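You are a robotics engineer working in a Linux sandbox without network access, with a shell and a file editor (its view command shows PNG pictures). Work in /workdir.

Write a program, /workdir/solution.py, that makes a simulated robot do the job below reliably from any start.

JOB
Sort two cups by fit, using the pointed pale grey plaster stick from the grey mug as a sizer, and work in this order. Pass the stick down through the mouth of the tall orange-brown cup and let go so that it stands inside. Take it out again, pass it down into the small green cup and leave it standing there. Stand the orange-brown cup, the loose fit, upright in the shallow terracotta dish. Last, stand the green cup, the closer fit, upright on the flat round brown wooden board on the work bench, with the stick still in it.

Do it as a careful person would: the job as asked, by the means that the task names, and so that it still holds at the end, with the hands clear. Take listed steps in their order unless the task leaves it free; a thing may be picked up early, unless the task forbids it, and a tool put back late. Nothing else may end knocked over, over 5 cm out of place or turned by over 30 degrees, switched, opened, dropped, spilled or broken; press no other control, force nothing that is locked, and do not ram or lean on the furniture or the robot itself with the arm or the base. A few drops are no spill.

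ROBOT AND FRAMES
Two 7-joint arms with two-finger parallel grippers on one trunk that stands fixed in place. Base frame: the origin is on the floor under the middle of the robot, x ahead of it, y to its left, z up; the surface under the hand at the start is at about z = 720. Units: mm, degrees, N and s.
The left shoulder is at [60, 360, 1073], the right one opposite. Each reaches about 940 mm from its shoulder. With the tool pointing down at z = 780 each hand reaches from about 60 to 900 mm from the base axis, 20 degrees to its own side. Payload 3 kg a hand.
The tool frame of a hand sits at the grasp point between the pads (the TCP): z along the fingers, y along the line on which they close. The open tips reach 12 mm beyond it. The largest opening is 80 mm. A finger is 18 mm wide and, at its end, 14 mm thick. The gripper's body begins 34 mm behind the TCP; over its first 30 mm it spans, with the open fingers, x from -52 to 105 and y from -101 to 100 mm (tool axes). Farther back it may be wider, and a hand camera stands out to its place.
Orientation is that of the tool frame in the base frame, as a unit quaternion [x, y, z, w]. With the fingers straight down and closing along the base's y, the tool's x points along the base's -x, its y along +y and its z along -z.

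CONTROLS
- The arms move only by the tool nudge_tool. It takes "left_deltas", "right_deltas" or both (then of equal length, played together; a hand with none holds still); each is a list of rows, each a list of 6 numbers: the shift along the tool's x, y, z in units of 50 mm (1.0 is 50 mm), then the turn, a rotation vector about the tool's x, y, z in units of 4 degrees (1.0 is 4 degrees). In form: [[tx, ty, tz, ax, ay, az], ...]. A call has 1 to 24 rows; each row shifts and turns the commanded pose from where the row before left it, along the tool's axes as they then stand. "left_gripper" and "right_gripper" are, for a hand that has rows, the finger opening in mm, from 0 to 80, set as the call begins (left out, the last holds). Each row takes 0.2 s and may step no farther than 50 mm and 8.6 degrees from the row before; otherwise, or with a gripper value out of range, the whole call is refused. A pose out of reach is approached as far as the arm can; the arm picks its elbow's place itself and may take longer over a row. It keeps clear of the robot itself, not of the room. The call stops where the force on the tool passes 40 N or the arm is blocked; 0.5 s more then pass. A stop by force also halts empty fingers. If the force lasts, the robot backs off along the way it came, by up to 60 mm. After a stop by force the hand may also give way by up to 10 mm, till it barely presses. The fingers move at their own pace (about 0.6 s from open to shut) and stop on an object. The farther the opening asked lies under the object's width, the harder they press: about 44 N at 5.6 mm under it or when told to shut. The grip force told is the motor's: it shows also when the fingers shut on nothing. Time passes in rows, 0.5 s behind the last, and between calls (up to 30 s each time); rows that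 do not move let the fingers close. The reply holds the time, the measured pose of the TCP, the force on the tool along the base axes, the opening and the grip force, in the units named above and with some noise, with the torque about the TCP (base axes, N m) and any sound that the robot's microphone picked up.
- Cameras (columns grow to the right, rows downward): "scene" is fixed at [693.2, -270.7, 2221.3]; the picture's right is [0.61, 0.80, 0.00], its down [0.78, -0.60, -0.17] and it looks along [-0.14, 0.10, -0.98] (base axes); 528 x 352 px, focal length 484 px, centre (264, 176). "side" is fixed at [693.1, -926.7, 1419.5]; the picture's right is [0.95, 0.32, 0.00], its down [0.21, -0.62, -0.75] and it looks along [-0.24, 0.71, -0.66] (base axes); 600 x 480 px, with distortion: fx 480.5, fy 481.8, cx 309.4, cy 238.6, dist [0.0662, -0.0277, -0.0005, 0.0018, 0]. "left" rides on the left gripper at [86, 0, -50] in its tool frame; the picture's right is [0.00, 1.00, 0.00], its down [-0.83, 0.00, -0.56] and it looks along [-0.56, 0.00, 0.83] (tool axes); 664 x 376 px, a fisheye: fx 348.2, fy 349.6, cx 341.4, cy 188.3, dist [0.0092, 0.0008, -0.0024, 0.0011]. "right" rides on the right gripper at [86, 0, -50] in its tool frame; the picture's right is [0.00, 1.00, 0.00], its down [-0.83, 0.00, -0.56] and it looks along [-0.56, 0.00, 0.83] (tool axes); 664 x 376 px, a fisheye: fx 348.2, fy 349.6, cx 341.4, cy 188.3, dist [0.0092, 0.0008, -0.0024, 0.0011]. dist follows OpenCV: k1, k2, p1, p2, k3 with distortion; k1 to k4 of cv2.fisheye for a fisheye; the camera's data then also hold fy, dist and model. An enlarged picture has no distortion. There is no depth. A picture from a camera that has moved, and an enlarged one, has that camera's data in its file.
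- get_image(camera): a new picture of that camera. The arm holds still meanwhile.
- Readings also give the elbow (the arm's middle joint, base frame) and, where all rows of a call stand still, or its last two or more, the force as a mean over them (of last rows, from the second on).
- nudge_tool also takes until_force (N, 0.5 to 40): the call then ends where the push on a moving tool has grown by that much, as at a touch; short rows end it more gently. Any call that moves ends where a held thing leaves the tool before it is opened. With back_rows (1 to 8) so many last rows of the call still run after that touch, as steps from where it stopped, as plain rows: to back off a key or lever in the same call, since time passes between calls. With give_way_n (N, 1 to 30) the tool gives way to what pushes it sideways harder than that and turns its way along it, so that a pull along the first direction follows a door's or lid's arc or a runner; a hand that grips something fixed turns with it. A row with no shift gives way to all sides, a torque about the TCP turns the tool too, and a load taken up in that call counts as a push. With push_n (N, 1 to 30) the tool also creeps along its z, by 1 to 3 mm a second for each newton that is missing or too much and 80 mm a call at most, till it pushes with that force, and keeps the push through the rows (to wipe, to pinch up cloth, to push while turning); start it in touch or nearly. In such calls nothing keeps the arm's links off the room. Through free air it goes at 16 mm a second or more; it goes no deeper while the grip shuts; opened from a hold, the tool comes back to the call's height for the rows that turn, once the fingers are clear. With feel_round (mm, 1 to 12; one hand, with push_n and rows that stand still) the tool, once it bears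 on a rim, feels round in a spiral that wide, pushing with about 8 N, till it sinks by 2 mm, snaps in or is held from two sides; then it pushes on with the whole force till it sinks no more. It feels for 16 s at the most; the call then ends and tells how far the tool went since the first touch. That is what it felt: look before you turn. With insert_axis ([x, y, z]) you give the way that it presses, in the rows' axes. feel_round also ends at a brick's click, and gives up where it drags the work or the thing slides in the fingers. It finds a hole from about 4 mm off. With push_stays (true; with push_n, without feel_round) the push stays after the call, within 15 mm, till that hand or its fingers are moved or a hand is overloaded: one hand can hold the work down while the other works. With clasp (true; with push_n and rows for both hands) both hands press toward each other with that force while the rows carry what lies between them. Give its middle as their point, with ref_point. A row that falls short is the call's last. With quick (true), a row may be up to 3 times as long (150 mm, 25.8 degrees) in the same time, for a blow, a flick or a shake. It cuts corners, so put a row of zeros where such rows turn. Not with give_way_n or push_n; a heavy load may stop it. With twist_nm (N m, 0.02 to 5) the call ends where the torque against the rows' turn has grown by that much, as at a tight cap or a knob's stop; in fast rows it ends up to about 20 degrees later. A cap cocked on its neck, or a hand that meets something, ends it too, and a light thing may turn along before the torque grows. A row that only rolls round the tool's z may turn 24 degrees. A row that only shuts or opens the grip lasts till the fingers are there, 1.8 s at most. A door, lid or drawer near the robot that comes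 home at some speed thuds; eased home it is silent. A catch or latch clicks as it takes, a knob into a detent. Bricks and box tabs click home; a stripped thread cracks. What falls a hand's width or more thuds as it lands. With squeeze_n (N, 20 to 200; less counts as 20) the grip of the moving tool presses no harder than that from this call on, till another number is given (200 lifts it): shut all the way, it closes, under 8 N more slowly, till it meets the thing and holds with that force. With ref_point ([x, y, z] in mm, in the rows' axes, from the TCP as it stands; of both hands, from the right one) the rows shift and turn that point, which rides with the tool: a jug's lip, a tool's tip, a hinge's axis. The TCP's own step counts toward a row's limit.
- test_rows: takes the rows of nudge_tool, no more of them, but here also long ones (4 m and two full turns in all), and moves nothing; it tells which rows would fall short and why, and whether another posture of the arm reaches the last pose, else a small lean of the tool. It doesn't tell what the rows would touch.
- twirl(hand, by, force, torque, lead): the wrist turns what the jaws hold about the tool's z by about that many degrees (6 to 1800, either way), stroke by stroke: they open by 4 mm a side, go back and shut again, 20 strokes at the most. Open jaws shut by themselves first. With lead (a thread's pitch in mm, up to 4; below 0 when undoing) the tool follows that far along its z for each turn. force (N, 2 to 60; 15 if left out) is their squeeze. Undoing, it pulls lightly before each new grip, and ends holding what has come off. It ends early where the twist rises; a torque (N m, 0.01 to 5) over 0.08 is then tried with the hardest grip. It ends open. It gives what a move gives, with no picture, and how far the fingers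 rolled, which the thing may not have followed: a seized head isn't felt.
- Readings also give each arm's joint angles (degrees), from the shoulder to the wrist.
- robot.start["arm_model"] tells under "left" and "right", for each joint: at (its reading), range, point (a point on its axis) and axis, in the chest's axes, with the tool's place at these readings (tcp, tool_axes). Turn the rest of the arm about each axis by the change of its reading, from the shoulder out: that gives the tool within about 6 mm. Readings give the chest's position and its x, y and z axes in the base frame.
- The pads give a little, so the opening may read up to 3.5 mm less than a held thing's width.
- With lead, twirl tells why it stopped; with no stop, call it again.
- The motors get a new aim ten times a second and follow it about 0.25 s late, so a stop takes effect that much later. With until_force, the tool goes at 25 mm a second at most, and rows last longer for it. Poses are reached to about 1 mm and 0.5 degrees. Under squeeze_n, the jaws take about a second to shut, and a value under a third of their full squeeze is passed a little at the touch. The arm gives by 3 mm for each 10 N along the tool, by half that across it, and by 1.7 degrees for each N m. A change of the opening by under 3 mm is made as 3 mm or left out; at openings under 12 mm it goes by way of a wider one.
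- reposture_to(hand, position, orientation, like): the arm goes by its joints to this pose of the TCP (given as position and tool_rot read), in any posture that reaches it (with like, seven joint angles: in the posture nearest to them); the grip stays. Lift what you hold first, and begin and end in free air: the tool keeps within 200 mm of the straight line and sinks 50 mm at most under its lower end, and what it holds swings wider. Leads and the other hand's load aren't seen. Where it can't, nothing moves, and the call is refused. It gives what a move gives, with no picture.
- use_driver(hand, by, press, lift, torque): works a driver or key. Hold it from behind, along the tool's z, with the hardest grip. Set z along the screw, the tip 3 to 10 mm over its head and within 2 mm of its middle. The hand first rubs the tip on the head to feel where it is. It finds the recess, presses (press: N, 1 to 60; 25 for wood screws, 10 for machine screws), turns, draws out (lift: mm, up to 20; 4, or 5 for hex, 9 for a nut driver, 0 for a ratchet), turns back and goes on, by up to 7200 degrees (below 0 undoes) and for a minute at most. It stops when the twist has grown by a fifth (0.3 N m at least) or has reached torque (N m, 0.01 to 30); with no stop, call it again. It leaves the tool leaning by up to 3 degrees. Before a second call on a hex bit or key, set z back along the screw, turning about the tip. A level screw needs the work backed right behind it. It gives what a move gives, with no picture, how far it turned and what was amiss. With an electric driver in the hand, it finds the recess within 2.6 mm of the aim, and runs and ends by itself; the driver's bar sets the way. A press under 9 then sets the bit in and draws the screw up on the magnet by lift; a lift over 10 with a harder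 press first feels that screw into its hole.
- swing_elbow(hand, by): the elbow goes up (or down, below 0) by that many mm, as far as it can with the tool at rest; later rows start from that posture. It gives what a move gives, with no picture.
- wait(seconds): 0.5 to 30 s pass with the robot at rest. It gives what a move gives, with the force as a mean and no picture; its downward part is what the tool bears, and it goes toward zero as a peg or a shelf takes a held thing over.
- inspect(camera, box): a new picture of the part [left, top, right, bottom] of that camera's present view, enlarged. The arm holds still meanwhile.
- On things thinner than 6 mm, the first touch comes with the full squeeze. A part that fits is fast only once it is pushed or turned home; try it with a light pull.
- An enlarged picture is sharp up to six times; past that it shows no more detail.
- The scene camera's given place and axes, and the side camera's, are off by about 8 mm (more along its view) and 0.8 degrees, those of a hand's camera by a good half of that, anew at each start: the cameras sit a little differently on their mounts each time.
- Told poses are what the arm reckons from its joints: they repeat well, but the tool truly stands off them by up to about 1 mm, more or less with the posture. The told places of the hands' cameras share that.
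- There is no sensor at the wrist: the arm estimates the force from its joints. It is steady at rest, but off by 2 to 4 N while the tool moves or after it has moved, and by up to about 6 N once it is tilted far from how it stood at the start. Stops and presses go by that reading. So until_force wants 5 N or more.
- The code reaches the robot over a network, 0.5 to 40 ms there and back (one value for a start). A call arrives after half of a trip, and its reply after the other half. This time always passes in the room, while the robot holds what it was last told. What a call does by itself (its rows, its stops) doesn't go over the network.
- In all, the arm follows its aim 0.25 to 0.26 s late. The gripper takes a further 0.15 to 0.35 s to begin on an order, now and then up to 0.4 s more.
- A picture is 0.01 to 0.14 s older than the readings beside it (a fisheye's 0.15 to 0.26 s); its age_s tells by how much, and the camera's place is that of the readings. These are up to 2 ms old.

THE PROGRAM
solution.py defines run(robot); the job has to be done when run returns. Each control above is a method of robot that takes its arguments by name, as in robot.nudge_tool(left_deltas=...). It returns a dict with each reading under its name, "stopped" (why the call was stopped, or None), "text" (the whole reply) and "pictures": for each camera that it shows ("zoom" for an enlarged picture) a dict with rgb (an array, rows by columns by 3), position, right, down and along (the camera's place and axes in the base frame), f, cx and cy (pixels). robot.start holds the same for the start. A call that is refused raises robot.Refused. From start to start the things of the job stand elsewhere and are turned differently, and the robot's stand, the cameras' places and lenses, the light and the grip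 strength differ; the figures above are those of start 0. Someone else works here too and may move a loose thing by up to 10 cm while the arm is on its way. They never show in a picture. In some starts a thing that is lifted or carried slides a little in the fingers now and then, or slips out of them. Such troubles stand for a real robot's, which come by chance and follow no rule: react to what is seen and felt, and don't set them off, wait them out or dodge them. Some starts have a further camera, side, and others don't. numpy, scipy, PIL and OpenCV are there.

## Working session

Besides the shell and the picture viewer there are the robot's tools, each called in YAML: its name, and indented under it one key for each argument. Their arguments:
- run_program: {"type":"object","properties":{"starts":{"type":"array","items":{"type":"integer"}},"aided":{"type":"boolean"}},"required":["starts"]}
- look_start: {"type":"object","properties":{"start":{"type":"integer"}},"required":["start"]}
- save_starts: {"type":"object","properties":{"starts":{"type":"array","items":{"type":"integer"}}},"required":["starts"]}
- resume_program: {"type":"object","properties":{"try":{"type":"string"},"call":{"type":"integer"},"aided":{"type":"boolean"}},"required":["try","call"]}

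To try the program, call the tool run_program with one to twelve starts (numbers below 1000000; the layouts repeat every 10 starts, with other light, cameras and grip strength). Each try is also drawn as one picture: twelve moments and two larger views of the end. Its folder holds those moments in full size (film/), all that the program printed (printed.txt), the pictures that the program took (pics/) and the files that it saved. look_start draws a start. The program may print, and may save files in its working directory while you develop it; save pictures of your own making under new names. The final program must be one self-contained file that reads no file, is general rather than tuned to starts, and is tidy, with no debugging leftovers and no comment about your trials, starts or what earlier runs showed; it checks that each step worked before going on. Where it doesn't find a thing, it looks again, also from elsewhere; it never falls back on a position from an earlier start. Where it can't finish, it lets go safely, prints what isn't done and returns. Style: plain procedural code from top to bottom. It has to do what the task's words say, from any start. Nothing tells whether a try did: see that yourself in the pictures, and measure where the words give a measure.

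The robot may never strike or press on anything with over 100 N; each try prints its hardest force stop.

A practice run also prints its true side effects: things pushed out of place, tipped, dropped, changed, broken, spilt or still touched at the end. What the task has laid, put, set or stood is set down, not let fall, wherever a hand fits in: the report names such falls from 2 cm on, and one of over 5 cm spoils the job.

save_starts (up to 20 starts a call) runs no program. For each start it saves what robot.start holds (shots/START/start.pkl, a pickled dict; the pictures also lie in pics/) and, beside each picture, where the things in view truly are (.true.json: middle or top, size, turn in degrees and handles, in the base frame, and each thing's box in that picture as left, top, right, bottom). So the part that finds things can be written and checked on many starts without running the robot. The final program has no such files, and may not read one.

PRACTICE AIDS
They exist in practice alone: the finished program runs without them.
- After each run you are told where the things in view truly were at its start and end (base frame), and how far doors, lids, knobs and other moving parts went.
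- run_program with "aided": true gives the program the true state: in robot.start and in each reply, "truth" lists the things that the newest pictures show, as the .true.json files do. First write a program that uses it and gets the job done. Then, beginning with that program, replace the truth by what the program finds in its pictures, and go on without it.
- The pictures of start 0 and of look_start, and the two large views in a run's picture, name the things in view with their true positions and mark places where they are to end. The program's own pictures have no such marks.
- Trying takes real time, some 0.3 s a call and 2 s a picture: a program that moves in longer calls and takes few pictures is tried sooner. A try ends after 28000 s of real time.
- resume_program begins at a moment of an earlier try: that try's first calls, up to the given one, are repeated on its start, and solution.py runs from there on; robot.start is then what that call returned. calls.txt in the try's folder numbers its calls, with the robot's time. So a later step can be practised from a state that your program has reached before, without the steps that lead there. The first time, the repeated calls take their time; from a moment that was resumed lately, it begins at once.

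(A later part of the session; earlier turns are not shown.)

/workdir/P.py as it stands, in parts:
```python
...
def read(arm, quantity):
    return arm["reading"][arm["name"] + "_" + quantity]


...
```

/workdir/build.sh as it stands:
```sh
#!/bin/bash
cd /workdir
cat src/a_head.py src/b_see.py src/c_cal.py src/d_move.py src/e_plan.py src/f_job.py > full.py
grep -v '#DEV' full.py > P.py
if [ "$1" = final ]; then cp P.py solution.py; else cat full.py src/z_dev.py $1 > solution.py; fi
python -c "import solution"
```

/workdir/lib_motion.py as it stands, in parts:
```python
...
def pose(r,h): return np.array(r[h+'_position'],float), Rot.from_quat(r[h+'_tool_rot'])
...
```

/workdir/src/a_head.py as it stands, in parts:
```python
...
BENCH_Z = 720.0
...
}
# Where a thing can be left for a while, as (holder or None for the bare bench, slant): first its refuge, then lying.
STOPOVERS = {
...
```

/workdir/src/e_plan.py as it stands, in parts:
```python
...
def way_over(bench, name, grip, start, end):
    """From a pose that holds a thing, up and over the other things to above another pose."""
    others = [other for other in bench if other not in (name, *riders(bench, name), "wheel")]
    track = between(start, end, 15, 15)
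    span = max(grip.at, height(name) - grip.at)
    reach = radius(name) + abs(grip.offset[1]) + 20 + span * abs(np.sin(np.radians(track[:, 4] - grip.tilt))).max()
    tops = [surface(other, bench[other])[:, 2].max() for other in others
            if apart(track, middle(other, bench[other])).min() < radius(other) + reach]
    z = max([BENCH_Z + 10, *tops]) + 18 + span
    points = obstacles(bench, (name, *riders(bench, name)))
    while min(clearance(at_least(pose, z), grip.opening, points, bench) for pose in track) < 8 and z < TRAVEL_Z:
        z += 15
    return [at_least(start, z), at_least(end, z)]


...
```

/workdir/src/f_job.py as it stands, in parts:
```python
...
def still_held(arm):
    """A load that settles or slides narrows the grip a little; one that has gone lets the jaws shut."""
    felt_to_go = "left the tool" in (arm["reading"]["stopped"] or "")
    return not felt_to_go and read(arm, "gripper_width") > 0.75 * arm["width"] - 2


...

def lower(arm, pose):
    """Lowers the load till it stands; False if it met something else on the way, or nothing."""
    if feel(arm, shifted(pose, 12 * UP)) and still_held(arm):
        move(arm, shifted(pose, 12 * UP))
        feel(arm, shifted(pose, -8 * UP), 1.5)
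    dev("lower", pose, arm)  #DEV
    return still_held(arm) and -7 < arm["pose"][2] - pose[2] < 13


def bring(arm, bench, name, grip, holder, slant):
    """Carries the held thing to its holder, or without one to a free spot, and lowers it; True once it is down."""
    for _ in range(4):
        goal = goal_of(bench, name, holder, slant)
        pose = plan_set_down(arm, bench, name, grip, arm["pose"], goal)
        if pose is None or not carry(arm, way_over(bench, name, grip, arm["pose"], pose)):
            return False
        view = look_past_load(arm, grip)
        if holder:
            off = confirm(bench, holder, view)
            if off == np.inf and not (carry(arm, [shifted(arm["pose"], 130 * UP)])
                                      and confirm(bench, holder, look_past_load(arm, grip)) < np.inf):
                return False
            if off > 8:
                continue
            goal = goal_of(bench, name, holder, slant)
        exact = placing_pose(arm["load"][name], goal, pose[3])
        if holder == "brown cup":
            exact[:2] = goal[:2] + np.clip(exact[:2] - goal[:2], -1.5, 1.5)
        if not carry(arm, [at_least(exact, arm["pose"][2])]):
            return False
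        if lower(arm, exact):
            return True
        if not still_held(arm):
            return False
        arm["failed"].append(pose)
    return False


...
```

```bash
cd /workdir && cat src/d_move.py && cat src/z_dev.py && cat slip.sh
```

```text
# ---------------------------------------------------------------- moving

def read(arm, quantity):
    return arm["reading"][arm["name"] + "_" + quantity]


def frame_of(arm):
    return np.array(read(arm, "position")), Rotation.from_quat(read(arm, "tool_rot")).as_matrix()


def note(arm, reading):
    """Takes in a reading; the yaw counts on past a half turn, as the wrist does."""
    arm["reading"] = reading
    position, axes = frame_of(arm)
    yaw = arm["pose"][3] + (bearing(axes[:, 1]) - 90 - arm["pose"][3] + 180) % 360 - 180
    arm["pose"] = np.r_[position, yaw, np.degrees(np.arctan2(axes[:, 2] @ heading(yaw), -axes[2, 2]))]


def shifted(pose, shift):
    return pose + np.r_[shift, 0, 0]


def backed(pose, distance):
    return shifted(pose, -distance * tool_axes(pose)[:, 2])


def at_least(pose, z):
    return shifted(pose, max(0, z - pose[2]) * UP)


def between(start, end, step, turn):
    count = max(np.linalg.norm(end[:3] - start[:3]) / step, np.linalg.norm(end[3:] - start[3:]) / turn, 1)
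    return np.linspace(start, end, int(np.ceil(count)) + 1)[1:]


def rows_through(arm, poses):
    position, axes = frame_of(arm)
    rows = []
    for pose in poses:
        turn = Rotation.from_matrix(axes.T @ tool_axes(pose)).as_rotvec(degrees=True)
        rows.append(np.r_[(pose[:3] - position) @ axes / 50, turn / 4].tolist())
        position, axes = pose[:3], tool_axes(pose)
    return rows


def play(arm, rows, **options):
    note(arm, arm["robot"].nudge_tool(**{arm["name"] + "_deltas": rows}, **options))
    return not arm["reading"]["stopped"]


def move(arm, pose, step=40, **options):
    """Goes straight to a pose, by so many mm a row; False if the move was stopped."""
    for _ in range(8):
        poses = between(arm["pose"], pose, step, min(7, 2 + step / 8))
        if not play(arm, rows_through(arm, poses[:24]), **options):
            return False
        if len(poses) <= 24:
            return True
    return False


def feel(arm, pose, step=5):
    """Goes slowly to a pose and ends at a touch; False if it touched."""
    return move(arm, pose, step, until_force=6)


def high_road(start, end):
    return [at_least(start, TRAVEL_Z), at_least(end, TRAVEL_Z), end]


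def travel(arm, pose):
    """Goes to a pose by way of a height that clears all things, once the other arm is out of the way."""
    if arm["other"]["out"]:
        park(arm["other"])
    arm["out"] = True
    for stage in high_road(arm["pose"], pose):
        if abs(stage - arm["pose"]).max() > 3 and not move(arm, stage):
            return False
    return abs(pose - arm["pose"]).max() < 8


def park(arm):
    move(arm, at_least(arm["pose"], TRAVEL_Z))
    move(arm, np.array([400, 450 * arm["side"], 1100, 0, 0]))
    arm["out"] = False


def set_jaws(arm, opening, squeeze=30):
    play(arm, [[0.0] * 6] * 3, squeeze_n=squeeze, **{arm["name"] + "_gripper": float(np.clip(opening, 0, 80))})
    return read(arm, "gripper_width")


def reachable(arm, path):
    poses = np.vstack([between(a, b, 400, 60) for a, b in zip([arm["pose"], *path], path)])
    reply = arm["robot"].test_rows(**{arm["name"] + "_deltas": rows_through(arm, poses[:24])})
    return "fall short" not in reply["text"]


def shoulder(arm):
    return np.array([60, 360 * arm["side"]])


def easy_yaw(arm, spot):
    """The middle of the yaws that the wrist can take over this spot."""
    return bearing(spot[:2] - shoulder(arm)) - 45 * arm["side"]


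# ---------------------------------------------------------------- looking

def in_base(arm, local):
    """A place that is given in the tool's frame, in the base frame."""
    position, axes = frame_of(arm)
    return np.r_[position + axes @ local[:3], axes @ local[3:]]


def in_tool(arm, place):
    position, axes = frame_of(arm)
    return np.r_[(place[:3] - position) @ axes, place[3:] @ axes]


def photograph(arm):
    note(arm, arm["robot"].wait(seconds=0.5))
    picture = dict(arm["robot"].get_image(camera=arm["name"])["pictures"][arm["name"]])
    position, axes = frame_of(arm)
    picture["fingers"] = position + box_corners(hand_boxes(read(arm, "gripper_width"))[:6]) @ axes.T
    return picture


def look(arm):
    return view_of(photograph(arm), arm["mount"], arm["grey"])


def pose_to_see(spot, distance, yaw, pitch):
    """The pose that has this spot in the free part of the hand camera's picture."""
    pose = np.array([*spot, yaw, pitch], float)
    return shifted(pose, -tool_axes(pose) @ (CAMERA_PLACE + distance * CAMERA_SIGHT))


def sweep(arm, x=620):
    """Pictures of this arm's half of the bench from high up."""
    pictures = []
    for y in (420, 120):
        travel(arm, pose_to_see([x, y * arm["side"], BENCH_Z], 430, 0, -20))
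        pictures.append(photograph(arm))
    return pictures


def calibrate(arm):
    """Finds the error of the hand camera's mount; returns the views that it took."""
    pictures = sweep(arm)
    arm["grey"] = bench_grey(pictures)
    for y in (170, 60):
        centre = np.array([580, y * arm["side"], BENCH_Z])
        for distance, turn, pitch in ((240, 0, 0), (300, -90, -10), (260, -160, -30)):
            travel(arm, pose_to_see(centre, distance, turn * arm["side"], pitch))
            pictures.append(photograph(arm))
        arm["mount"] = mount_error(pictures, arm["grey"], centre)
        if arm["mount"] is not None:
            return [view_of(picture, arm["mount"], arm["grey"]) for picture in pictures]
    raise Trouble(f"the {arm['name']} hand's pictures of the bench do not agree")


def hunt(arms, bench, name, views=()):
    """Searches the whole bench for a thing, in these views and then in new ones."""
    for x in (620, 520, 720, None):
        if views:
            place, score = best_place(name, views, bench)
            dev("hunt", name, place, score, views)  #DEV
            if score > FOUND:
                return update(bench, name, place)
        if x:
            views = [view_of(picture, arm["mount"], arm["grey"]) for arm in arms for picture in sweep(arm, x)]
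    raise Trouble(f"the {name} is nowhere to be seen")


def survey(arms, bench):
    """Calibrates both hand cameras and finds all things of the job."""
    seen = [calibrate(arm) for arm in arms]
    for name in ("board", "dish", "brown cup", "green cup", "stick"):
        hunt(arms, bench, name, seen[0][:2] + seen[1][:2])
    views = seen[0] + seen[1]
    bench["mug"], score = search("mug", views, bench, near=bench["stick"])
    dev("mug", "mug", bench["mug"], score, views)  #DEV
    if score < FOUND - 0.05:
        hunt(arms, bench, "mug", views)
    handles = np.array([np.r_[bench["mug"][:3] + 44 * UP + 33 * heading(b), heading(b)] for b in range(0, 360, 5)])
    bench["mug handle"] = handles[match("mug handle", handles, views).argmax()]
    wheel = wheel_place(views[0], bench)
    dev("wheel", wheel)  #DEV
    if wheel is not None:
        bench["wheel"] = wheel


def riders(bench, name):
    """The things that go along with this one."""
    if name == "mug" and "mug handle" in bench:
        return ["mug handle"] + ["stick"] * bool(stands_in(bench, "stick", name))
    return ["stick"] if "cup" in name and "stick" in bench and stands_in(bench, "stick", name) else []


def update(bench, name, place):
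    if name in bench:
        for rider in riders(bench, name):
            bench[rider] = bench[rider] + np.r_[place[:3] - bench[name][:3], 0, 0, 0]
    bench[name] = place


def in_sight(view, name, place):
    pixels = project(view, surface(name, place)[None, ::7])
    return sample(view["free"], pixels).mean() > 0.75


def check_neighbours(bench, name, views):
    """Notes the new places of the things round this one that someone has moved."""
    for other in ("board", "dish", "brown cup", "green cup", "mug"):
        showing = [view for view in views if in_sight(view, other, bench[other])]
        if other != name and showing and apart(bench[other], bench[name]) < 250:
            before = match(other, bench[other][None], showing, 2)[0]
            if before < FOUND:
                place, score = search(other, views, bench, near=bench[other])
                dev("neighbour %.2f" % before, other, place, score, views)  #DEV
                if score > max(FOUND + 0.05, before + 0.1):
                    update(bench, other, place)


def by_reach(arms, spots):
    """Both arms, the one first that reaches these spots with more ease; the arm at work is preferred."""
    return sorted(arms, key=lambda arm: max(apart(spot, shoulder(arm)) for spot in spots) - 150 * arm["out"])


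def peer_into_cup(arm, bench):
    """Looks straight down into the brown cup from three places; True if the stick is in it."""
    yaw = easy_yaw(arm, bench["brown cup"])
    poses = [pose_to_see(bench["brown cup"][:3] + 55 * heading(yaw + turn), 275, yaw, -22) for turn in (180, 60, -60)]
    travel(arm, poses[0])
    views = []
    for pose in poses:
        move(arm, pose)
        views.append(look(arm))
    check_neighbours(bench, "stick", views)
    cup, score = refine("brown cup", bench["brown cup"][None], views, bench, True, 6)
    if score < FOUND:
        return False
    bench["brown cup"] = cup
    place, score = place_in_cup(views, cup)
    dev("peer", "stick", place, score, views)  #DEV
    if score > 0.6:
        bench["stick"] = place
    return score > 0.6


def locate(arms, bench, name, bound_for=()):
    """Looks at a thing from two sides and notes its place; searches for it if it is not there."""
    for _ in range(4):
        spot = middle(name, bench[name])
        arm = by_reach(arms, [spot, *bound_for])[0]
        by_the_cup = name == "stick" and apart(spot, bench["brown cup"]) < 50
        if by_the_cup and peer_into_cup(arm, bench):
            return
        views = []
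        for yaw in sorted(easy_yaw(arm, spot) + np.array([-40, 40]), key=lambda yaw: abs(yaw - arm["pose"][3])):
            travel(arm, np.r_[spot[:2] - 15 * heading(yaw)[:2], TRAVEL_Z, yaw, 0])
            views.append(look(arm))
        check_neighbours(bench, name, views)
        place, score = best_place(name, views, bench, near=spot)
        dev("locate", name, place, score, views)  #DEV
        if score < FOUND:
            hunt(arms, bench, name)
            continue
        update(bench, name, place)
        if apart(middle(name, place), spot) < 60 and (by_the_cup or not sunk(bench, name)):
            return
    raise Trouble(f"the {name} cannot be made out")


def confirm(bench, name, view):
    """Takes a last look at a thing from close by; returns how far off its known place it is, infinite if unseen."""
    known = bench[name]
    if lean(known) > 5:
        score = match(name, known[None], [view], 3)[0]
        dev("confirm tipped", name, known, score, [view])  #DEV
        return 0.0 if score > FOUND else np.inf
    place, score = refine(name, known[None], [view], bench, True, 2.5)
    if score < FOUND + 0.12:
        place, score = better((place, score), search(name, [view], bench, near=known))
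    dev("confirm", name, place, score, [view])  #DEV
    if score < FOUND:
        return np.inf
    update(bench, name, place)
    return apart(place, known)


import pickle, time
np.set_printoptions(suppress=True, linewidth=200, precision=1)
MOST_MOVES = 30
_LOG = []; _PICS = []; _TRUTH = {}; _T = [0]
_NM = {'plaster stopper':'stick','brown bisque cup':'brown cup','green cup':'green cup','terracotta dish':'dish','round bat':'board','grey mug':'mug'}
_view_of = view_of
def view_of(picture, mount, grey):
    v = _view_of(picture, mount, grey); v['id'] = picture.get('id'); v['mount'] = mount; v['grey'] = grey; return v
_photograph = photograph
def photograph(arm):
    p = _photograph(arm); p['id'] = len(_PICS); p['truth'] = dict(_TRUTH)
    _PICS.append(dict(p)); return p
def dev(tag, *a):
    out = [f'{_T[0]:.0f}s c{_Robot.n}', tag]
    if a and isinstance(a[-1], list) and a[-1] and isinstance(a[-1][0], dict):
        name, place, score, views = a
        _LOG.append(dict(tag=tag, name=name, place=place, score=score, views=[(v['id'], v['mount'], v['grey']) for v in views], bench={k: v.copy() for k, v in _B.items()}))
        out += [f'#{len(_LOG)-1}', name, place[:3].round(1), f'lean {lean(place):.0f}@{bearing(place[3:]):.0f}' if lean(place) > 1 else '', f'{score:.2f}']
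        t = _TRUTH.get(name)
        if t: out += ['err', (place[:3] + place[3:] * height(name) / 2 - t['centre'] + [19 * (name == 'mug'), 0, 0]).round(1), f"tilt {t.get('tilt')}" if t.get('tilt') else '']
    else:
        for x in a:
            if isinstance(x, dict): out += [x['name'], x['pose'].round(1), 'w', read(x, 'gripper_width'), read(x, 'grip_force'), 'F', read(x, 'contact_force'), (x['reading']['stopped'] or '')[-170:][:90].split('hand): ')[-1][:45]]
            elif isinstance(x, Grip): out.append(tuple(x))
            elif isinstance(x, tuple): out += [tuple(x[0]), x[1]]
            else: out.append(x)
    print(*out, flush=True)
_B = {}
_update = update
def update(bench, name, place):
    global _B
    _B = bench; return _update(bench, name, place)
class _Robot:
    n = 0
    def __init__(s, r): s.r = r; s.start = r.start; s.Refused = r.Refused
    def __getattr__(s, k):
        def f(**kw):
            x = getattr(s.r, k)(**kw); _Robot.n += 1; _T[0] = x.get('time_s', _T[0])
            if k == 'get_image':
                _TRUTH.clear()
                for t in x.get('truth', []):
                    if t['name'] in _NM: _TRUTH[_NM[t['name']]] = t
            return x
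        return f
_run = run
def run(robot):
    import sys, io
    real = sys.stdout; sys.stdout = open('dev.txt', 'w')
    try: _run(_Robot(robot))
    finally:
        sys.stdout.close(); sys.stdout = real
        print(*open('dev.txt').readlines()[-1:], end='')
        for p in _PICS: p['rgb'] = cv2.imencode('.png', p['rgb'])[1] if p['rgb'].ndim == 3 else p['rgb']
        pickle.dump((_LOG, _PICS), open('log.pkl', 'wb'))
#!/bin/bash
sed "s/__MODE__/$1/" src/x_slip2.py > src/x_tmp.py && ./build.sh src/x_tmp.py
```

```bash
cd /workdir && cat src/x_slip2.py && cat sh.sh && ls runs | tail -15 && ./sh.sh 45 032_start62 | cut -c1-220
```

```text
MODE, NDROP, SALT, LOW, HIGH = __MODE__
MOST_MOVES = 12
if MODE == 'stick': STEPS[:] = STEPS[:2]
if MODE == 'brown cup': STEPS[:] = [STEPS[0], STEPS[2]]
if MODE == 'green cup': STEPS[:] = [STEPS[0], STEPS[1], STEPS[3]]
_work = work
def work(arms, bench, done):
    if MODE != 'stick': done.add(STEPS[0])
    _work(arms, bench, done)
_carry = carry; _n = [0]; _rs = None; _ok = [True]
_let_go = let_go
def let_go(arm, bench, opening):
    if _ok[0] is None: _ok[0] = False
    _let_go(arm, bench, opening)
_unf = unfinished; _last = [None]
def unfinished(bench, done):
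    if _last[0] != len(done): _ok[0] = True
    _last[0] = len(done)
    return _unf(bench, done)
def carry(arm, path):
    global _rs
    if _rs is None: _rs = np.random.default_rng(int(abs(np.array(arm['robot'].start['pictures']['left']['rgb'][:50], float)).sum()) + SALT)
    if len(path) == 2 and list(arm['load'])[0] == MODE and _n[0] < NDROP and _ok[0]:
        _n[0] += 1; _ok[0] = None
        poses = np.vstack([between(arm['pose'], path[0], 18, 4.25), between(path[0], path[1], 18, 4.25)])
        k = max(1, int(_rs.uniform(LOW, HIGH) * len(poses)) - 3)
        for j in range(0, k, 24):
            if not play(arm, rows_through(arm, poses[j:min(k, j + 24)])): dev('REAL SLIP', arm); return False
        play(arm, rows_through(arm, poses[k:k + 4]), **{arm['name'] + '_gripper': arm['width'] + 5})
        dev('DROP', k, len(poses), arm); set_jaws(arm, arm['width'] + 5); _gone[0] = True
        return False
    return _carry(arm, path)

_gone = [False]; _sh = still_held; _tk = take
def still_held(arm): return _sh(arm) and not _gone[0]
def take(*a):
    _gone[0] = False; return _tk(*a)
#!/bin/bash
# short log
for f in "${@:2}"; do echo "== $f"; tail -n +$1 runs/$f/dev.txt | grep -v " None$" | sed -e 's/the force on the tool changed.*/TOUCH/' -e 's/  */ /g' -e 's/\[ /[/g' -e 's/ \]/]/g' | cut -c1-175; done
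031_start107
031_start108
031_start109
032_start105
032_start61
032_start62
032_start63
032_start64
032_start65
032_start66
032_start67
032_start68
032_start69
032_start70
032_start71
== 032_start62
275s c211 take green cup True (48, (0, 0, -3), -56, 68, 49, 0, 0) [641.2 -16.6 769.7 135.4 -56.] right [641.2 -16.5 769.4 135.4 -55.8] w 68.2 0.0 F [-1.5, 0.7, 1.4] 
277s c212 shut green cup right [641.1 -16.4 769.4 135.5 -56.] w 48.7 32.2 F [-1.5, 0.3, 1.4] 
283s c217 confirm #24 board [591.9 354.2 720.] 0.36 err [-0.1 -1.8 0.5] 
288s c226 confirm #25 board [570.3 468.2 720.] 0.42 err [-0.7 -1.8 0.5] 
296s c253 lower [613. 67.7 769.4 192.6 -56.] right [613.4 68. 795.6 192.4 -56.2] w 47.4 32.0 F [0.3, 2.9, -0.6] TOUCH
302s c260 lower [626.4 72.1 769.4 162.2 -56.] right [626.1 72.5 795.3 162.5 -56.3] w 47.4 32.1 F [-1.6, 2.0, 1.5] TOUCH
308s c267 lower [614.3 70.6 769.4 132.6 -56.] right [614.1 70.3 794.7 132.6 -55.9] w 47.4 31.8 F [-1.2, 0.7, 0.9] TOUCH
314s c274 lower [595.3 62.5 769.4 163.1 -56.] right [594.3 62.8 794.3 163. -56.2] w 47.4 31.4 F [-0.8, 1.3, 3.8] TOUCH
334s c289 locate #26 board [570.9 470.4 720.] 0.64 err [-0.1 0.4 0.5] 
344s c295 locate #27 green cup [597.9 62.1 720.] 0.56 err [0.9 0.1 0.] 
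349s c300 locate #28 stick [602.1 58.6 726.8] lean 11@136 0.62 err [0.5 -1. -1.2] tilt 10
349s c306 plan green cup board left (48, (0, 0, -3), -56, 68, 49, 0, 0) [595.5 61.4 769.7 -164. -56.]
361s c311 confirm #29 green cup [597.3 61.5 720.] 0.47 err [0.3 -0.5 0.] 
367s c315 take green cup True (48, (0, 0, -3), -56, 68, 49, 0, 0) [595. 60.8 769.7 -164. -56.] left [594.7 60.9 769.5 -163.7 -56.2] w 67.9 0.0 F [-2.0, 0.0, 2.1] 
369s c316 shut green cup left [594.9 61. 769.9 -163.7 -56.3] w 48.0 32.4 F [-2.0, -0.2, 2.0] 
377s c325 confirm #30 board [570. 469.1 720.] 0.56 err [-1. -0.9 0.5] 
382s c329 lower [567.7 468.2 778.9 -152.8 -56.3] left [567.9 468.6 779.3 -152.7 -56.] w 48.0 32.0 F [-2.7, 0.3, 1.4] TOUCH
398s c341 locate #31 green cup [570.6 470. 729.] 0.55 err [0.6 1. 0.] 
404s c347 locate #32 stick [573.6 458.9 736.1] lean 15@120 0.65 err [1.2 -2.4 -1.9] tilt 10
416s c355 locate #33 brown cup [631. -580.1 727.] 0.56 err [-1. -1.1 0.] 
Done: the brown cup stands in the dish, the green cup with the stick on the board.
```

```bash
cd /workdir && ./sh.sh 40 032_start67 | cut -c1-220; cat src/b_see.py
```

```text
== 032_start67


# ---------------------------------------------------------------- cameras

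def camera_of(picture, mount):
    """A hand camera's model, corrected by its mount's error (shift and turn in its own axes)."""
    told = Rotation.from_matrix(np.array([picture["right"], picture["down"], picture["along"]]).T)
    return dict(eye=np.array(picture["position"]) + told.apply(mount[:3]),
                axes=(told * Rotation.from_rotvec(mount[3:], degrees=True)).as_matrix(),
                focal=np.array([picture["f"], picture["fy"]]),
                centre=np.array([picture["cx"], picture["cy"]]),
                lens=np.r_[picture["dist"][3::-1], 1.0])


def project(view, points):
    local = (points - view["eye"]) @ view["axes"]
    aside = np.hypot(local[..., 0], local[..., 1]) + 1e-9
    angle = np.minimum(np.arctan2(aside, local[..., 2]), 1.5)
    scale = angle * np.polyval(view["lens"], angle ** 2) / aside
    return view["centre"] + view["focal"] * local[..., :2] * scale[..., None]


def back_project(view, pixels, z):
    """Where the rays of these pixels meet the level z."""
    flat = (pixels - view["centre"]) / view["focal"]
    bent = angle = np.linalg.norm(flat, axis=-1, keepdims=True)
    for _ in range(4):
        angle = bent / np.polyval(view["lens"], angle ** 2)
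    rays = np.concatenate([np.sin(angle) * unit(flat), np.cos(angle)], -1) @ view["axes"].T
    return view["eye"] + rays * ((z - view["eye"][2]) / np.minimum(rays[..., 2], -0.01))[..., None]


def sample(image, pixels):
    return cv2.remap(image, pixels.astype(np.float32), None, cv2.INTER_LINEAR)


def log_colours(picture):
    return np.log(cv2.GaussianBlur(picture["rgb"].astype(np.float32), (0, 0), 0.8) + 8)


def bench_grey(pictures):
    pixels = np.vstack([log_colours(p)[20:260:4, 120:-120:4].reshape(-1, 3) for p in pictures])
    return np.median(pixels[np.ptp(pixels, axis=1) < 0.4], axis=0)


def hide(view, bodies):
    """This view without the pixels that these bodies cover."""
    hidden = np.zeros(view["free"].shape, np.uint8)
    for points in bodies:
        cv2.fillConvexPoly(hidden, cv2.convexHull(project(view, points).astype(np.int32)), 1)
    return {**view, "free": view["free"] * (1 - cv2.dilate(hidden, np.ones((9, 9), np.uint8)))}


def view_of(picture, mount, grey):
    """A picture made ready for fitting: its camera, its colours and the pixels that the hand leaves free."""
    view = camera_of(picture, mount)
    red, green, blue = np.moveaxis(log_colours(picture) - grey, -1, 0)
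    view["colours"] = np.dstack([(red + green + blue) / 3, red - blue, green - red]).astype(np.float32)
    view["free"] = np.ones(red.shape, np.float32)
    return hide(view, picture["fingers"])


# ---------------------------------------------------------------- finding things

def likeness(name, colours):
    low, high = np.array(COLOURS[name], np.float32).T
    inside = np.clip(0.5 + np.minimum(colours - low, high - colours) / (4 * COLOUR_BLUR), 0, 1)
    return inside[..., 0] * inside[..., 1] * inside[..., 2]


def outlines(name, places, eye, detail):
    """The closed lines that a thing shows to the eye at each of these places, with a weight for each point."""
    h, r = np.array(SHAPES[name]["profile"], float).T
    foot, axis = places[:, None, :3], places[:, None, 3:]
    eye_height = ((eye - foot) * axis).sum(-1)
    toward = eye - foot - eye_height[..., None] * axis + 1e-4
    side = np.cross(axis, unit(toward))

    def turned(heights, radii, angles):
        spokes = np.cos(angles)[..., None] * unit(toward) + np.sin(angles)[..., None] * side
        return foot + heights[:, None] * axis + radii[:, None] * spokes

    grazing = (r[:-1] + np.diff(r) / np.diff(h) * (eye_height - h[:-1])) / np.linalg.norm(toward, axis=-1)
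    grazing = np.arccos(np.clip(np.c_[np.sign(eye_height), grazing, np.sign(h[-1] - eye_height)], -1, 1))
    steps = np.linspace(0, 2 * len(h) - 1, (2 * len(h) - 1) * detail + 1)
    blend = np.maximum(0, 1 - abs(np.r_[steps, steps[-2:0:-1]][:, None] - np.arange(2 * len(h))))
    angles = np.repeat(grazing, 2, axis=1)[:, 1:-1] @ blend.T
    angles[:, len(steps):] *= -1
    heights = blend @ np.repeat(h, 2)
    weights = abs(np.sin(angles)) > 1e-6
    if name == "stick":
        # A standing stick's shaft is mostly hidden in its holder.
        weights = weights & ((heights > 58) | (places[:, 5:] < 0.7) | (places[:, 2:3] > BENCH_Z + 40))
    lines = [(turned(heights, blend @ np.repeat(r, 2), angles), weights)]
    if SHAPES[name]["mouth"]:
        ring = np.linspace(0, -2 * np.pi, 4 * detail, endpoint=False)
        mouth = turned(np.full_like(ring, h[-1] - 1), np.full_like(ring, SHAPES[name]["mouth"]), ring)
        lines.append((mouth, 0.6 * (eye_height > h[-1]) * np.ones_like(ring)))
    return lines


def match(name, places, views, slack=0.0, detail=12):
    """How well the views show the thing at each place, from 0 to 1: its colour inside an edge all round."""
    found = seen = whole = 0
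    for view in views:
        distance = np.linalg.norm(places[:, :3] + places[:, 3:] * height(name) / 2 - view["eye"], axis=1)
        gap = np.hypot(1.5, np.hypot(slack, SHAPES[name]["rough"]) * view["focal"][0] / distance)[:, None, None]
        for points, weights in outlines(name, places, view["eye"], detail):
            pixels = project(view, points)
            along = np.roll(pixels, -1, axis=1) - np.roll(pixels, 1, axis=1)
            outward = unit(along[..., ::-1] * [-1, 1]) * gap * np.resize([0.6, 1.0, 1.4], (pixels.shape[1], 1))
            inner, outer = sample(view["colours"], pixels - outward), sample(view["colours"], pixels + outward)
            edge = np.linalg.norm((inner - outer) * EDGE_WEIGHTS, axis=-1)
            weights = weights * np.linalg.norm(along, axis=-1)
            free = weights * sample(view["free"], pixels)
            found += (free * likeness(name, inner) * edge / (edge + 0.2)).sum(1)
            seen += free.sum(1)
            whole += weights.sum(1)
    return found / (seen + 0.1 * whole / len(views) + 1e-9)


def resting(name, places, bench):
    """These places, raised or lowered so that the thing rests on what is under it."""
    h, r = np.array(SHAPES[name]["profile"], float).T
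    rings = places[:, None, :3] + h[:, None] * places[:, None, 3:]
    lowest = rings[..., 2] - r * np.sqrt(np.maximum(0, 1 - places[:, 5:] ** 2))
    return places + np.outer((floor_under(bench, name, rings) - lowest).max(1), np.r_[UP, 0, 0, 0])


def guesses(name, view, bench, slants, count=5000):
    """Random places of the thing that would put it on pixels of its colour."""
    odds = (likeness(name, view["colours"]) * view["free"]).ravel().astype(float) + 1e-9
    rows, columns = np.unravel_index(random.choice(odds.size, count, p=odds / odds.sum()), view["free"].shape)
    slant = np.radians(random.choice(slants, count))
    turn = random.uniform(0, 2 * np.pi, count)
    axes = np.c_[np.sin(slant) * np.cos(turn), np.sin(slant) * np.sin(turn), np.cos(slant)]
    places = resting(name, np.c_[np.zeros((count, 3)), axes], {})
    spots = back_project(view, np.c_[columns, rows].astype(float), middle(name, places)[:, 2] + 5)
    places[:, :2] = (spots - middle(name, places))[:, :2] + random.normal(0, radius(name) / 3, (count, 2))
    return resting(name, places, bench)


def refine(name, places, views, bench, upright, spread):
    """Improves these places by ever smaller random changes; returns the best one and its match."""
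    lever = 0.7 * height(name)
    while spread > 0.2:
        trials = np.repeat(places[:, None], 30 if upright else 80, axis=1)
        shift, swing = random.normal(0, spread, (2, *trials.shape[:2], 3)) * random.random((2, *trials.shape[:2], 1))
        shift[:, 0] = swing[:, 0] = 0
        axes = trials[..., 3:] if upright else unit(trials[..., 3:] + 3 * swing / lever)
        trials = np.concatenate([middle(name, trials) + shift - lever * axes, axes], -1)
        trials = resting(name, trials.reshape(-1, 6), bench).reshape(trials.shape)
        detail = 4 if spread > 2 else 16
        scores = match(name, trials.reshape(-1, 6), views, 0.7 * spread, detail).reshape(len(places), -1)
        best = np.argsort(-scores.max(1))[:max(2, len(places) * 2 // 3)]
        places = trials[best, scores.argmax(1)[best]]
        spread *= 0.75 if upright else 0.82
    return places[0], match(name, places[:1], views)[0]


def search(name, views, bench, slants=UPRIGHT, near=None):
    """The best place for a thing in these views, anywhere on the bench or near a spot, and its match."""
    upright = slants == UPRIGHT
    places = np.vstack([guesses(name, view, bench, slants) for view in views])
    spots = middle(name, places)[:, :2]
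    keep = ((spots > BENCH_AREA[0]) & (spots < BENCH_AREA[1])).all(1)
    if near is not None:
        keep &= apart(spots, near) < 140
    places = random.permutation(places[keep])[:2000 if upright else 6000]
    if not len(places):
        return np.r_[0, 0, 0, UP], 0.0
    spread = 2 + radius(name) / 7
    return refine(name, places[np.argsort(-match(name, places, views, spread, 3))[:24]], views, bench, upright, spread)


def better(*finds):
    return max(finds, key=lambda find: find[1])


def doubt(name, place, bench):
    """How much better than usual a thing has to match at a place where it is seldom found."""
    if name != "stick":
        return 0.0 if lean(place) < 5 else 0.02
    holders = ("mug", "brown cup", "green cup")
    if "mug" not in bench or any(stands_in({**bench, name: place}, name, holder) for holder in holders):
        return 0.0 if lean(place) < 5 else 0.02
    return 0.12 if lean(place) > 50 else 0.22


def best_place(name, views, bench, near=None):
    """As search, for a thing that may stand, lean or lie."""
    best, best_score = None, -1
    for slants in (UPRIGHT, LEANING, LYING) if name in GRIPS else (UPRIGHT,):
        place, score = search(name, views, bench, slants, near)
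        if name != "stick" and slants == LYING:
            end_for_end = np.r_[top(name, place), -place[3:]]
            place, score = better((place, score), refine(name, end_for_end[None], views, bench, False, 3))
        score -= doubt(name, place, bench)
        if score > best_score and (slants == UPRIGHT or lean(place) > 6):
            best, best_score = place, score
        if name != "stick" and slants == UPRIGHT and score > 0.5:
            break
    return best, best_score


def held_place(view, assumed, position, axes):
    """The place of the held stick, which may have slid or turned between the pads from the place assumed."""
    place = assumed
    for spread in (1, 0.7, 0.5, 0.3, 0.15):
        slides = random.normal(0, spread, (600, 3)) * [4, 1, 4] @ axes.T
        turns = Rotation.from_rotvec(random.normal(0, spread, (600, 3)) * [3, 10, 0] @ axes.T, degrees=True)
        feet = position + turns.apply(place[:3] - position) + slides
        trials = np.vstack([place, np.c_[feet, turns.apply(place[3:])]])
        strayed = np.linalg.norm(middle("stick", trials) - middle("stick", assumed), axis=1)
        place = trials[(match("stick", trials, [view], 2 * spread, 8) - 0.004 * strayed).argmax()]
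    before, after = match("stick", np.array([assumed, place]), [view])
    dev("held %.2f" % before, "stick", place, after, [view])  #DEV
    return place if after > max(FOUND, before + 0.05) and np.linalg.norm(place - assumed) > 6 else assumed


def greys_in_cup(view, cup):
    """Rows of (eye, ray, how grey) for the rays that pass through the brown cup's mouth."""
    grid = np.mgrid[-36:37:1.5, -36:37:1.5, 0:1].reshape(3, -1).T
    spots = top("brown cup", cup) + grid[np.linalg.norm(grid, axis=1) < 36]
    pixels = project(view, spots)[None]
    brightness, red_blue, green_red = sample(view["colours"], pixels)[0].T
    redness = red_blue - 1.5 * green_red
    wall = redness > np.median(redness) - 0.25
    wall_redness = np.maximum(0.3, np.polyval(np.polyfit(brightness[wall], redness[wall], 1), brightness))
    greyness = np.clip(2.1 - 2.5 * redness / wall_redness, 0, 1)
    rows = np.c_[np.tile(view["eye"], (len(spots), 1)), unit(spots - view["eye"]), greyness]
    return rows[sample(view["free"], pixels)[0] > 0.9]


def place_in_cup(views, cup):
    """The stick's place in the brown cup by the grey that shows in its mouth, and the share of it explained."""
    rows = np.vstack([greys_in_cup(view, cup) for view in views])
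    heights = np.linspace(1, height("stick") - 1, 23)[:, None]
    radii = np.interp(heights, *np.array(SHAPES["stick"]["profile"]).T)

    def place_of(ends):
        slant = (ends[2:] - ends[:2]) / height("stick")
        return np.r_[cup[:2] + ends[:2], cup[2] + SHAPES["brown cup"]["floor"] + 4 * np.hypot(*slant),
                     slant, np.sqrt(max(0.1, 1 - slant @ slant))]

    def misfit(ends, softness, rows):
        foot, axis = np.split(place_of(ends), 2)
        eyes, rays = rows[:, :3] - foot, rows[:, 3:6]
        crossings = eyes + ((heights - eyes @ axis) / (rays @ axis))[..., None] * rays
        depth = (radii - np.linalg.norm(crossings - heights[..., None] * axis, axis=-1)).max(0)
        return np.clip(0.5 + depth / softness, 0, 1) - rows[:, 6]

    seeds = [np.zeros(4)] + [np.r_[-5 * heading(b)[:2], 28 * heading(b)[:2]] for b in range(0, 360, 30)]
    ends = min(seeds, key=lambda seed: (misfit(seed, 8, rows[::3]) ** 2).sum())
    ends = least_squares(misfit, ends + 1, args=(8, rows[::3])).x
    fit = least_squares(misfit, ends, args=(3, rows))
    place = place_of(fit.x)
    if lean(place) < 6:
        place = np.r_[place[:2] + 65 * place[3:5], cup[2] + SHAPES["brown cup"]["floor"], UP]
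    return place, 1 - ((fit.fun ** 2).sum() + 100) / ((rows[:, 6] ** 2).sum() + 100)


def wheel_place(view, bench):
    """Where the tall pail on the potter's wheel stands, by the wheel's red housing, or None."""
    view = hide(view, [surface(name, bench[name]) for name in ("dish", "brown cup")])
    red = (likeness("wheel", view["colours"]) * view["free"] > 0.5).astype(np.uint8)
    rows, columns = np.nonzero(cv2.erode(red, np.ones((5, 5), np.uint8)))
    spots = back_project(view, np.c_[columns, rows].astype(float), BENCH_Z + 60)
    if len(spots) < 500:
        return None
    front = np.median(spots[spots[:, 0] < np.percentile(spots[:, 0], 3)], axis=0)
    return np.r_[front[:2] + PAIL_FROM_FRONT, BENCH_Z, UP]
```

```bash
cd /workdir && ./sh.sh 14 032_start67 | cut -c1-200; ./sh.sh 38 032_start70 | cut -c1-200; sed -n 200,232p runs/032_start62/calls.txt | cut -c1-260
```

```text
== 032_start67
88s c63 shut stick right [579.6 0.1 814.9 39.6 0.1] w 25.8 26.5 F [-2.4, 2.2, 0.7] 
94s c68 held 0.58 #8 stick [504.3 -211.3 835.3] lean 2@40 0.57 err [-0.2 -1.1 0.3] 
94s c68 confirm #9 brown cup [505.3 -209. 720.] 0.65 err [0.3 -0. 0.] 
103s c72 lower [504.5 -209.6 815.9 43.7 0.1] right [504.8 -209.3 815.9 43.8 0.1] w 25.8 26.1 F [-0.8, 0.5, 0.3] TOUCH
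118s c89 peer #10 stick [505. -210.1 727.] 0.82 err [-0. -0.1 0.] 
118s c91 plan stick green cup right (89, (0, 0, 0), 0, 29, 26, 1, 0) [505.3 -209. 816. 63.7 0.]
126s c97 confirm #11 brown cup [505.2 -208.9 720.] 0.66 err [0.2 0.1 0.] 
131s c101 take stick True (89, (0, 0, 0), 0, 29, 26, 1, 0) [504.8 -210.1 816. 63.7 0.] right [504.4 -210.2 816.5 63.8 -0.1] w 30.0 0.0 F [-3.9, 2.3, 1.1] 
132s c102 shut stick right [504.1 -210.6 816.5 63.8 -0.1] w 25.8 25.9 F [-2.8, 3.3, 0.8] 
138s c105 carry failed right [590.5 64. 924.6 66.1 -0.2] w 0.0 20.5 F [-2.3, 1.3, 0.3] the held thing left the tool; the commanded p
151s c117 locate #12 green cup [612.1 133.2 720.] 0.67 err [0.1 0.2 0.] 
157s c123 locate #13 stick [474.3 57.4 721.8] lean 26@-117 0.31 err [100.3 -94.3 757.3] tilt 78
179s c139 hunt #14 stick [440.8 -670. 723.] lean 45@-52 0.23 err [102.6 -831.2 747.3] tilt 78
203s c155 hunt #15 stick [924.7 -436.9 723.8] lean 66@-161 0.28 err [513.5 -583.9 731.6] tilt 78
230s c171 hunt #16 stick [468.7 -694.7 722.7] lean 40@-20 0.26 err [139.8 -837.1 750.4] tilt 78
Stopped: the stick is nowhere to be seen.
Not done: standing the stick in the green cup.
Not done: standing the brown cup in the dish.
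Not done: standing the green cup on the board.
== 032_start70
236s c177 confirm #21 green cup [431.5 -9. 720.] 0.59 err [0.5 -0. 0.] 
243s c181 take green cup True (48, (0, 0, -3), -56, 68, 49, 0, 0) [429. -9.5 769.7 -169.8 -56.] left [428.8 -9.7 769.7 -170.3 -56.] w 68.0 0.0 F [0.9, -0.7, 0.3] 
244s c182 shut green cup left [428.8 -9.7 769.7 -170.3 -56.] w 48.8 26.6 F [1.0, -0.4, 0.0] 
251s c187 confirm #22 board [632.5 312.3 720.] 0.48 err [0.5 -0.7 0.5] 
255s c192 confirm #23 board [622.7 371.5 720.] 0.15 err [-65.3 -39.5 0.5] 
258s c195 confirm #24 board [622.1 391.4 720.] 0.13 err [-65.9 -19.6 0.5] 
267s c202 lower [501.2 43.8 769.7 -170.4 -56.] left [500.5 43.4 794.4 -170.6 -55.9] w 47.7 26.2 F [1.0, -0.5, -0.6] TOUCH
272s c209 lower [497.2 56.2 769.7 -199.7 -56.] left [498. 55.5 794. -199.8 -56.] w 47.7 26.0 F [2.4, -0.2, -1.5] TOUCH
278s c216 lower [518.5 12.3 769.7 -192. -56.] left [518.5 12.1 793.8 -191.8 -56.] w 47.7 25.2 F [1.1, -0.6, -1.2] TOUCH
286s c228 lower [519.4 4.1 769.7 -122.5 -56.] left [518.9 3.5 793.2 -122.6 -56.4] w 47.7 25.6 F [1.1, 0.3, -1.0] TOUCH
302s c241 locate #25 board [688. 411. 720.] 0.43 err [0. 0. 0.5] 
308s c247 locate #26 board [659.2 434.2 720.] 0.14 err [-28.8 23.2 0.5] 
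326s c261 hunt #27 board [687.7 411.1 720.] 0.42 err [-0.3 0.1 0.5] 
338s c269 locate #28 board [658.9 434.6 720.] 0.17 err [-29.1 23.6 0.5] 
356s c283 hunt #29 board [687.8 410.9 720.] 0.42 err [-0.2 -0.1 0.5] 
367s c291 locate #30 board [659.1 434.5 720.] 0.14 err [-28.9 23.5 0.5] 
384s c305 hunt #31 board [687.6 410.8 720.] 0.42 err [-0.4 -0.2 0.5] 
Stopped: the board cannot be made out.
Not done: standing the green cup on the board.
200 260.9 s get_image
201 262.0 s test_rows
202 262.3 s test_rows
203 264.6 s nudge_tool
204 265.9 s nudge_tool
205 267.4 s nudge_tool
206 268.5 s wait
207 268.5 s get_image
208 270.3 s nudge_tool
209 271.8 s nudge_tool
210 272.5 s nudge_tool
211 274.6 s nudge_tool
212 276.6 s nudge_tool
213 276.9 s test_rows
214 278.7 s nudge_tool
215 282.2 s nudge_tool
216 283.2 s wait
217 283.2 s get_image
218 283.6 s test_rows
219 283.6 s test_rows
220 283.6 s test_rows
221 283.7 s test_rows
222 283.7 s test_rows
223 284.4 s nudge_tool
224 286.7 s nudge_tool
225 287.8 s wait
226 287.8 s get_image
227 288.1 s test_rows
228 288.1 s test_rows
229 288.1 s test_rows
230 288.2 s test_rows
231 288.2 s test_rows
232 288.2 s test_rows
```

```bash
cd /workdir && cp -r src src_032 && python - <<'E'
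import re
p='src/a_head.py'; s=open(p).read()
s=s.replace('''# Where a thing can be left for a while,''','''# How far a thing can slide down between the pads and still hang there.
SLIDE = {"stick": 13, "brown cup": 21, "green cup": 28}
# Where a thing can be left for a while,''')
open(p,'w').write(s)
p='src/e_plan.py'; s=open(p).read()
s=s.replace("z = max([BENCH_Z + 10, *tops]) + 18 + span","z = max([BENCH_Z + 10, *tops]) + 5 + SLIDE[name] + span")
open(p,'w').write(s)
p='src/f_job.py'; s=open(p).read()
s=s.replace('''def lower(arm, pose):
    """Lowers the load till it stands; False if it met something else on the way, or nothing."""''','''def lower(arm, name, pose):
    """Lowers the load till it stands; False if it met something else on the way, or nothing."""''')
s=s.replace("return still_held(arm) and -7 < arm[\"pose\"][2] - pose[2] < 13","return still_held(arm) and -7 < arm[\"pose\"][2] - pose[2] < SLIDE[name]")
s=s.replace("if lower(arm, exact):","if lower(arm, name, exact):")
open(p,'w').write(s)
E
diff -r src src_032; ./build.sh
```

```text
diff -r src/a_head.py src_032/a_head.py
80,81d79
< # How far a thing can slide down between the pads and still hang there.
< SLIDE = {"stick": 13, "brown cup": 21, "green cup": 28}
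diff -r src/e_plan.py src_032/e_plan.py
95c95
<     z = max([BENCH_Z + 10, *tops]) + 5 + SLIDE[name] + span
---
>     z = max([BENCH_Z + 10, *tops]) + 18 + span
diff -r src/f_job.py src_032/f_job.py
70c70
< def lower(arm, name, pose):
---
> def lower(arm, pose):
76c76
<     return still_held(arm) and -7 < arm["pose"][2] - pose[2] < SLIDE[name]
---
>     return still_held(arm) and -7 < arm["pose"][2] - pose[2] < 13
100c100
<         if lower(arm, name, exact):
---
>         if lower(arm, exact):
```

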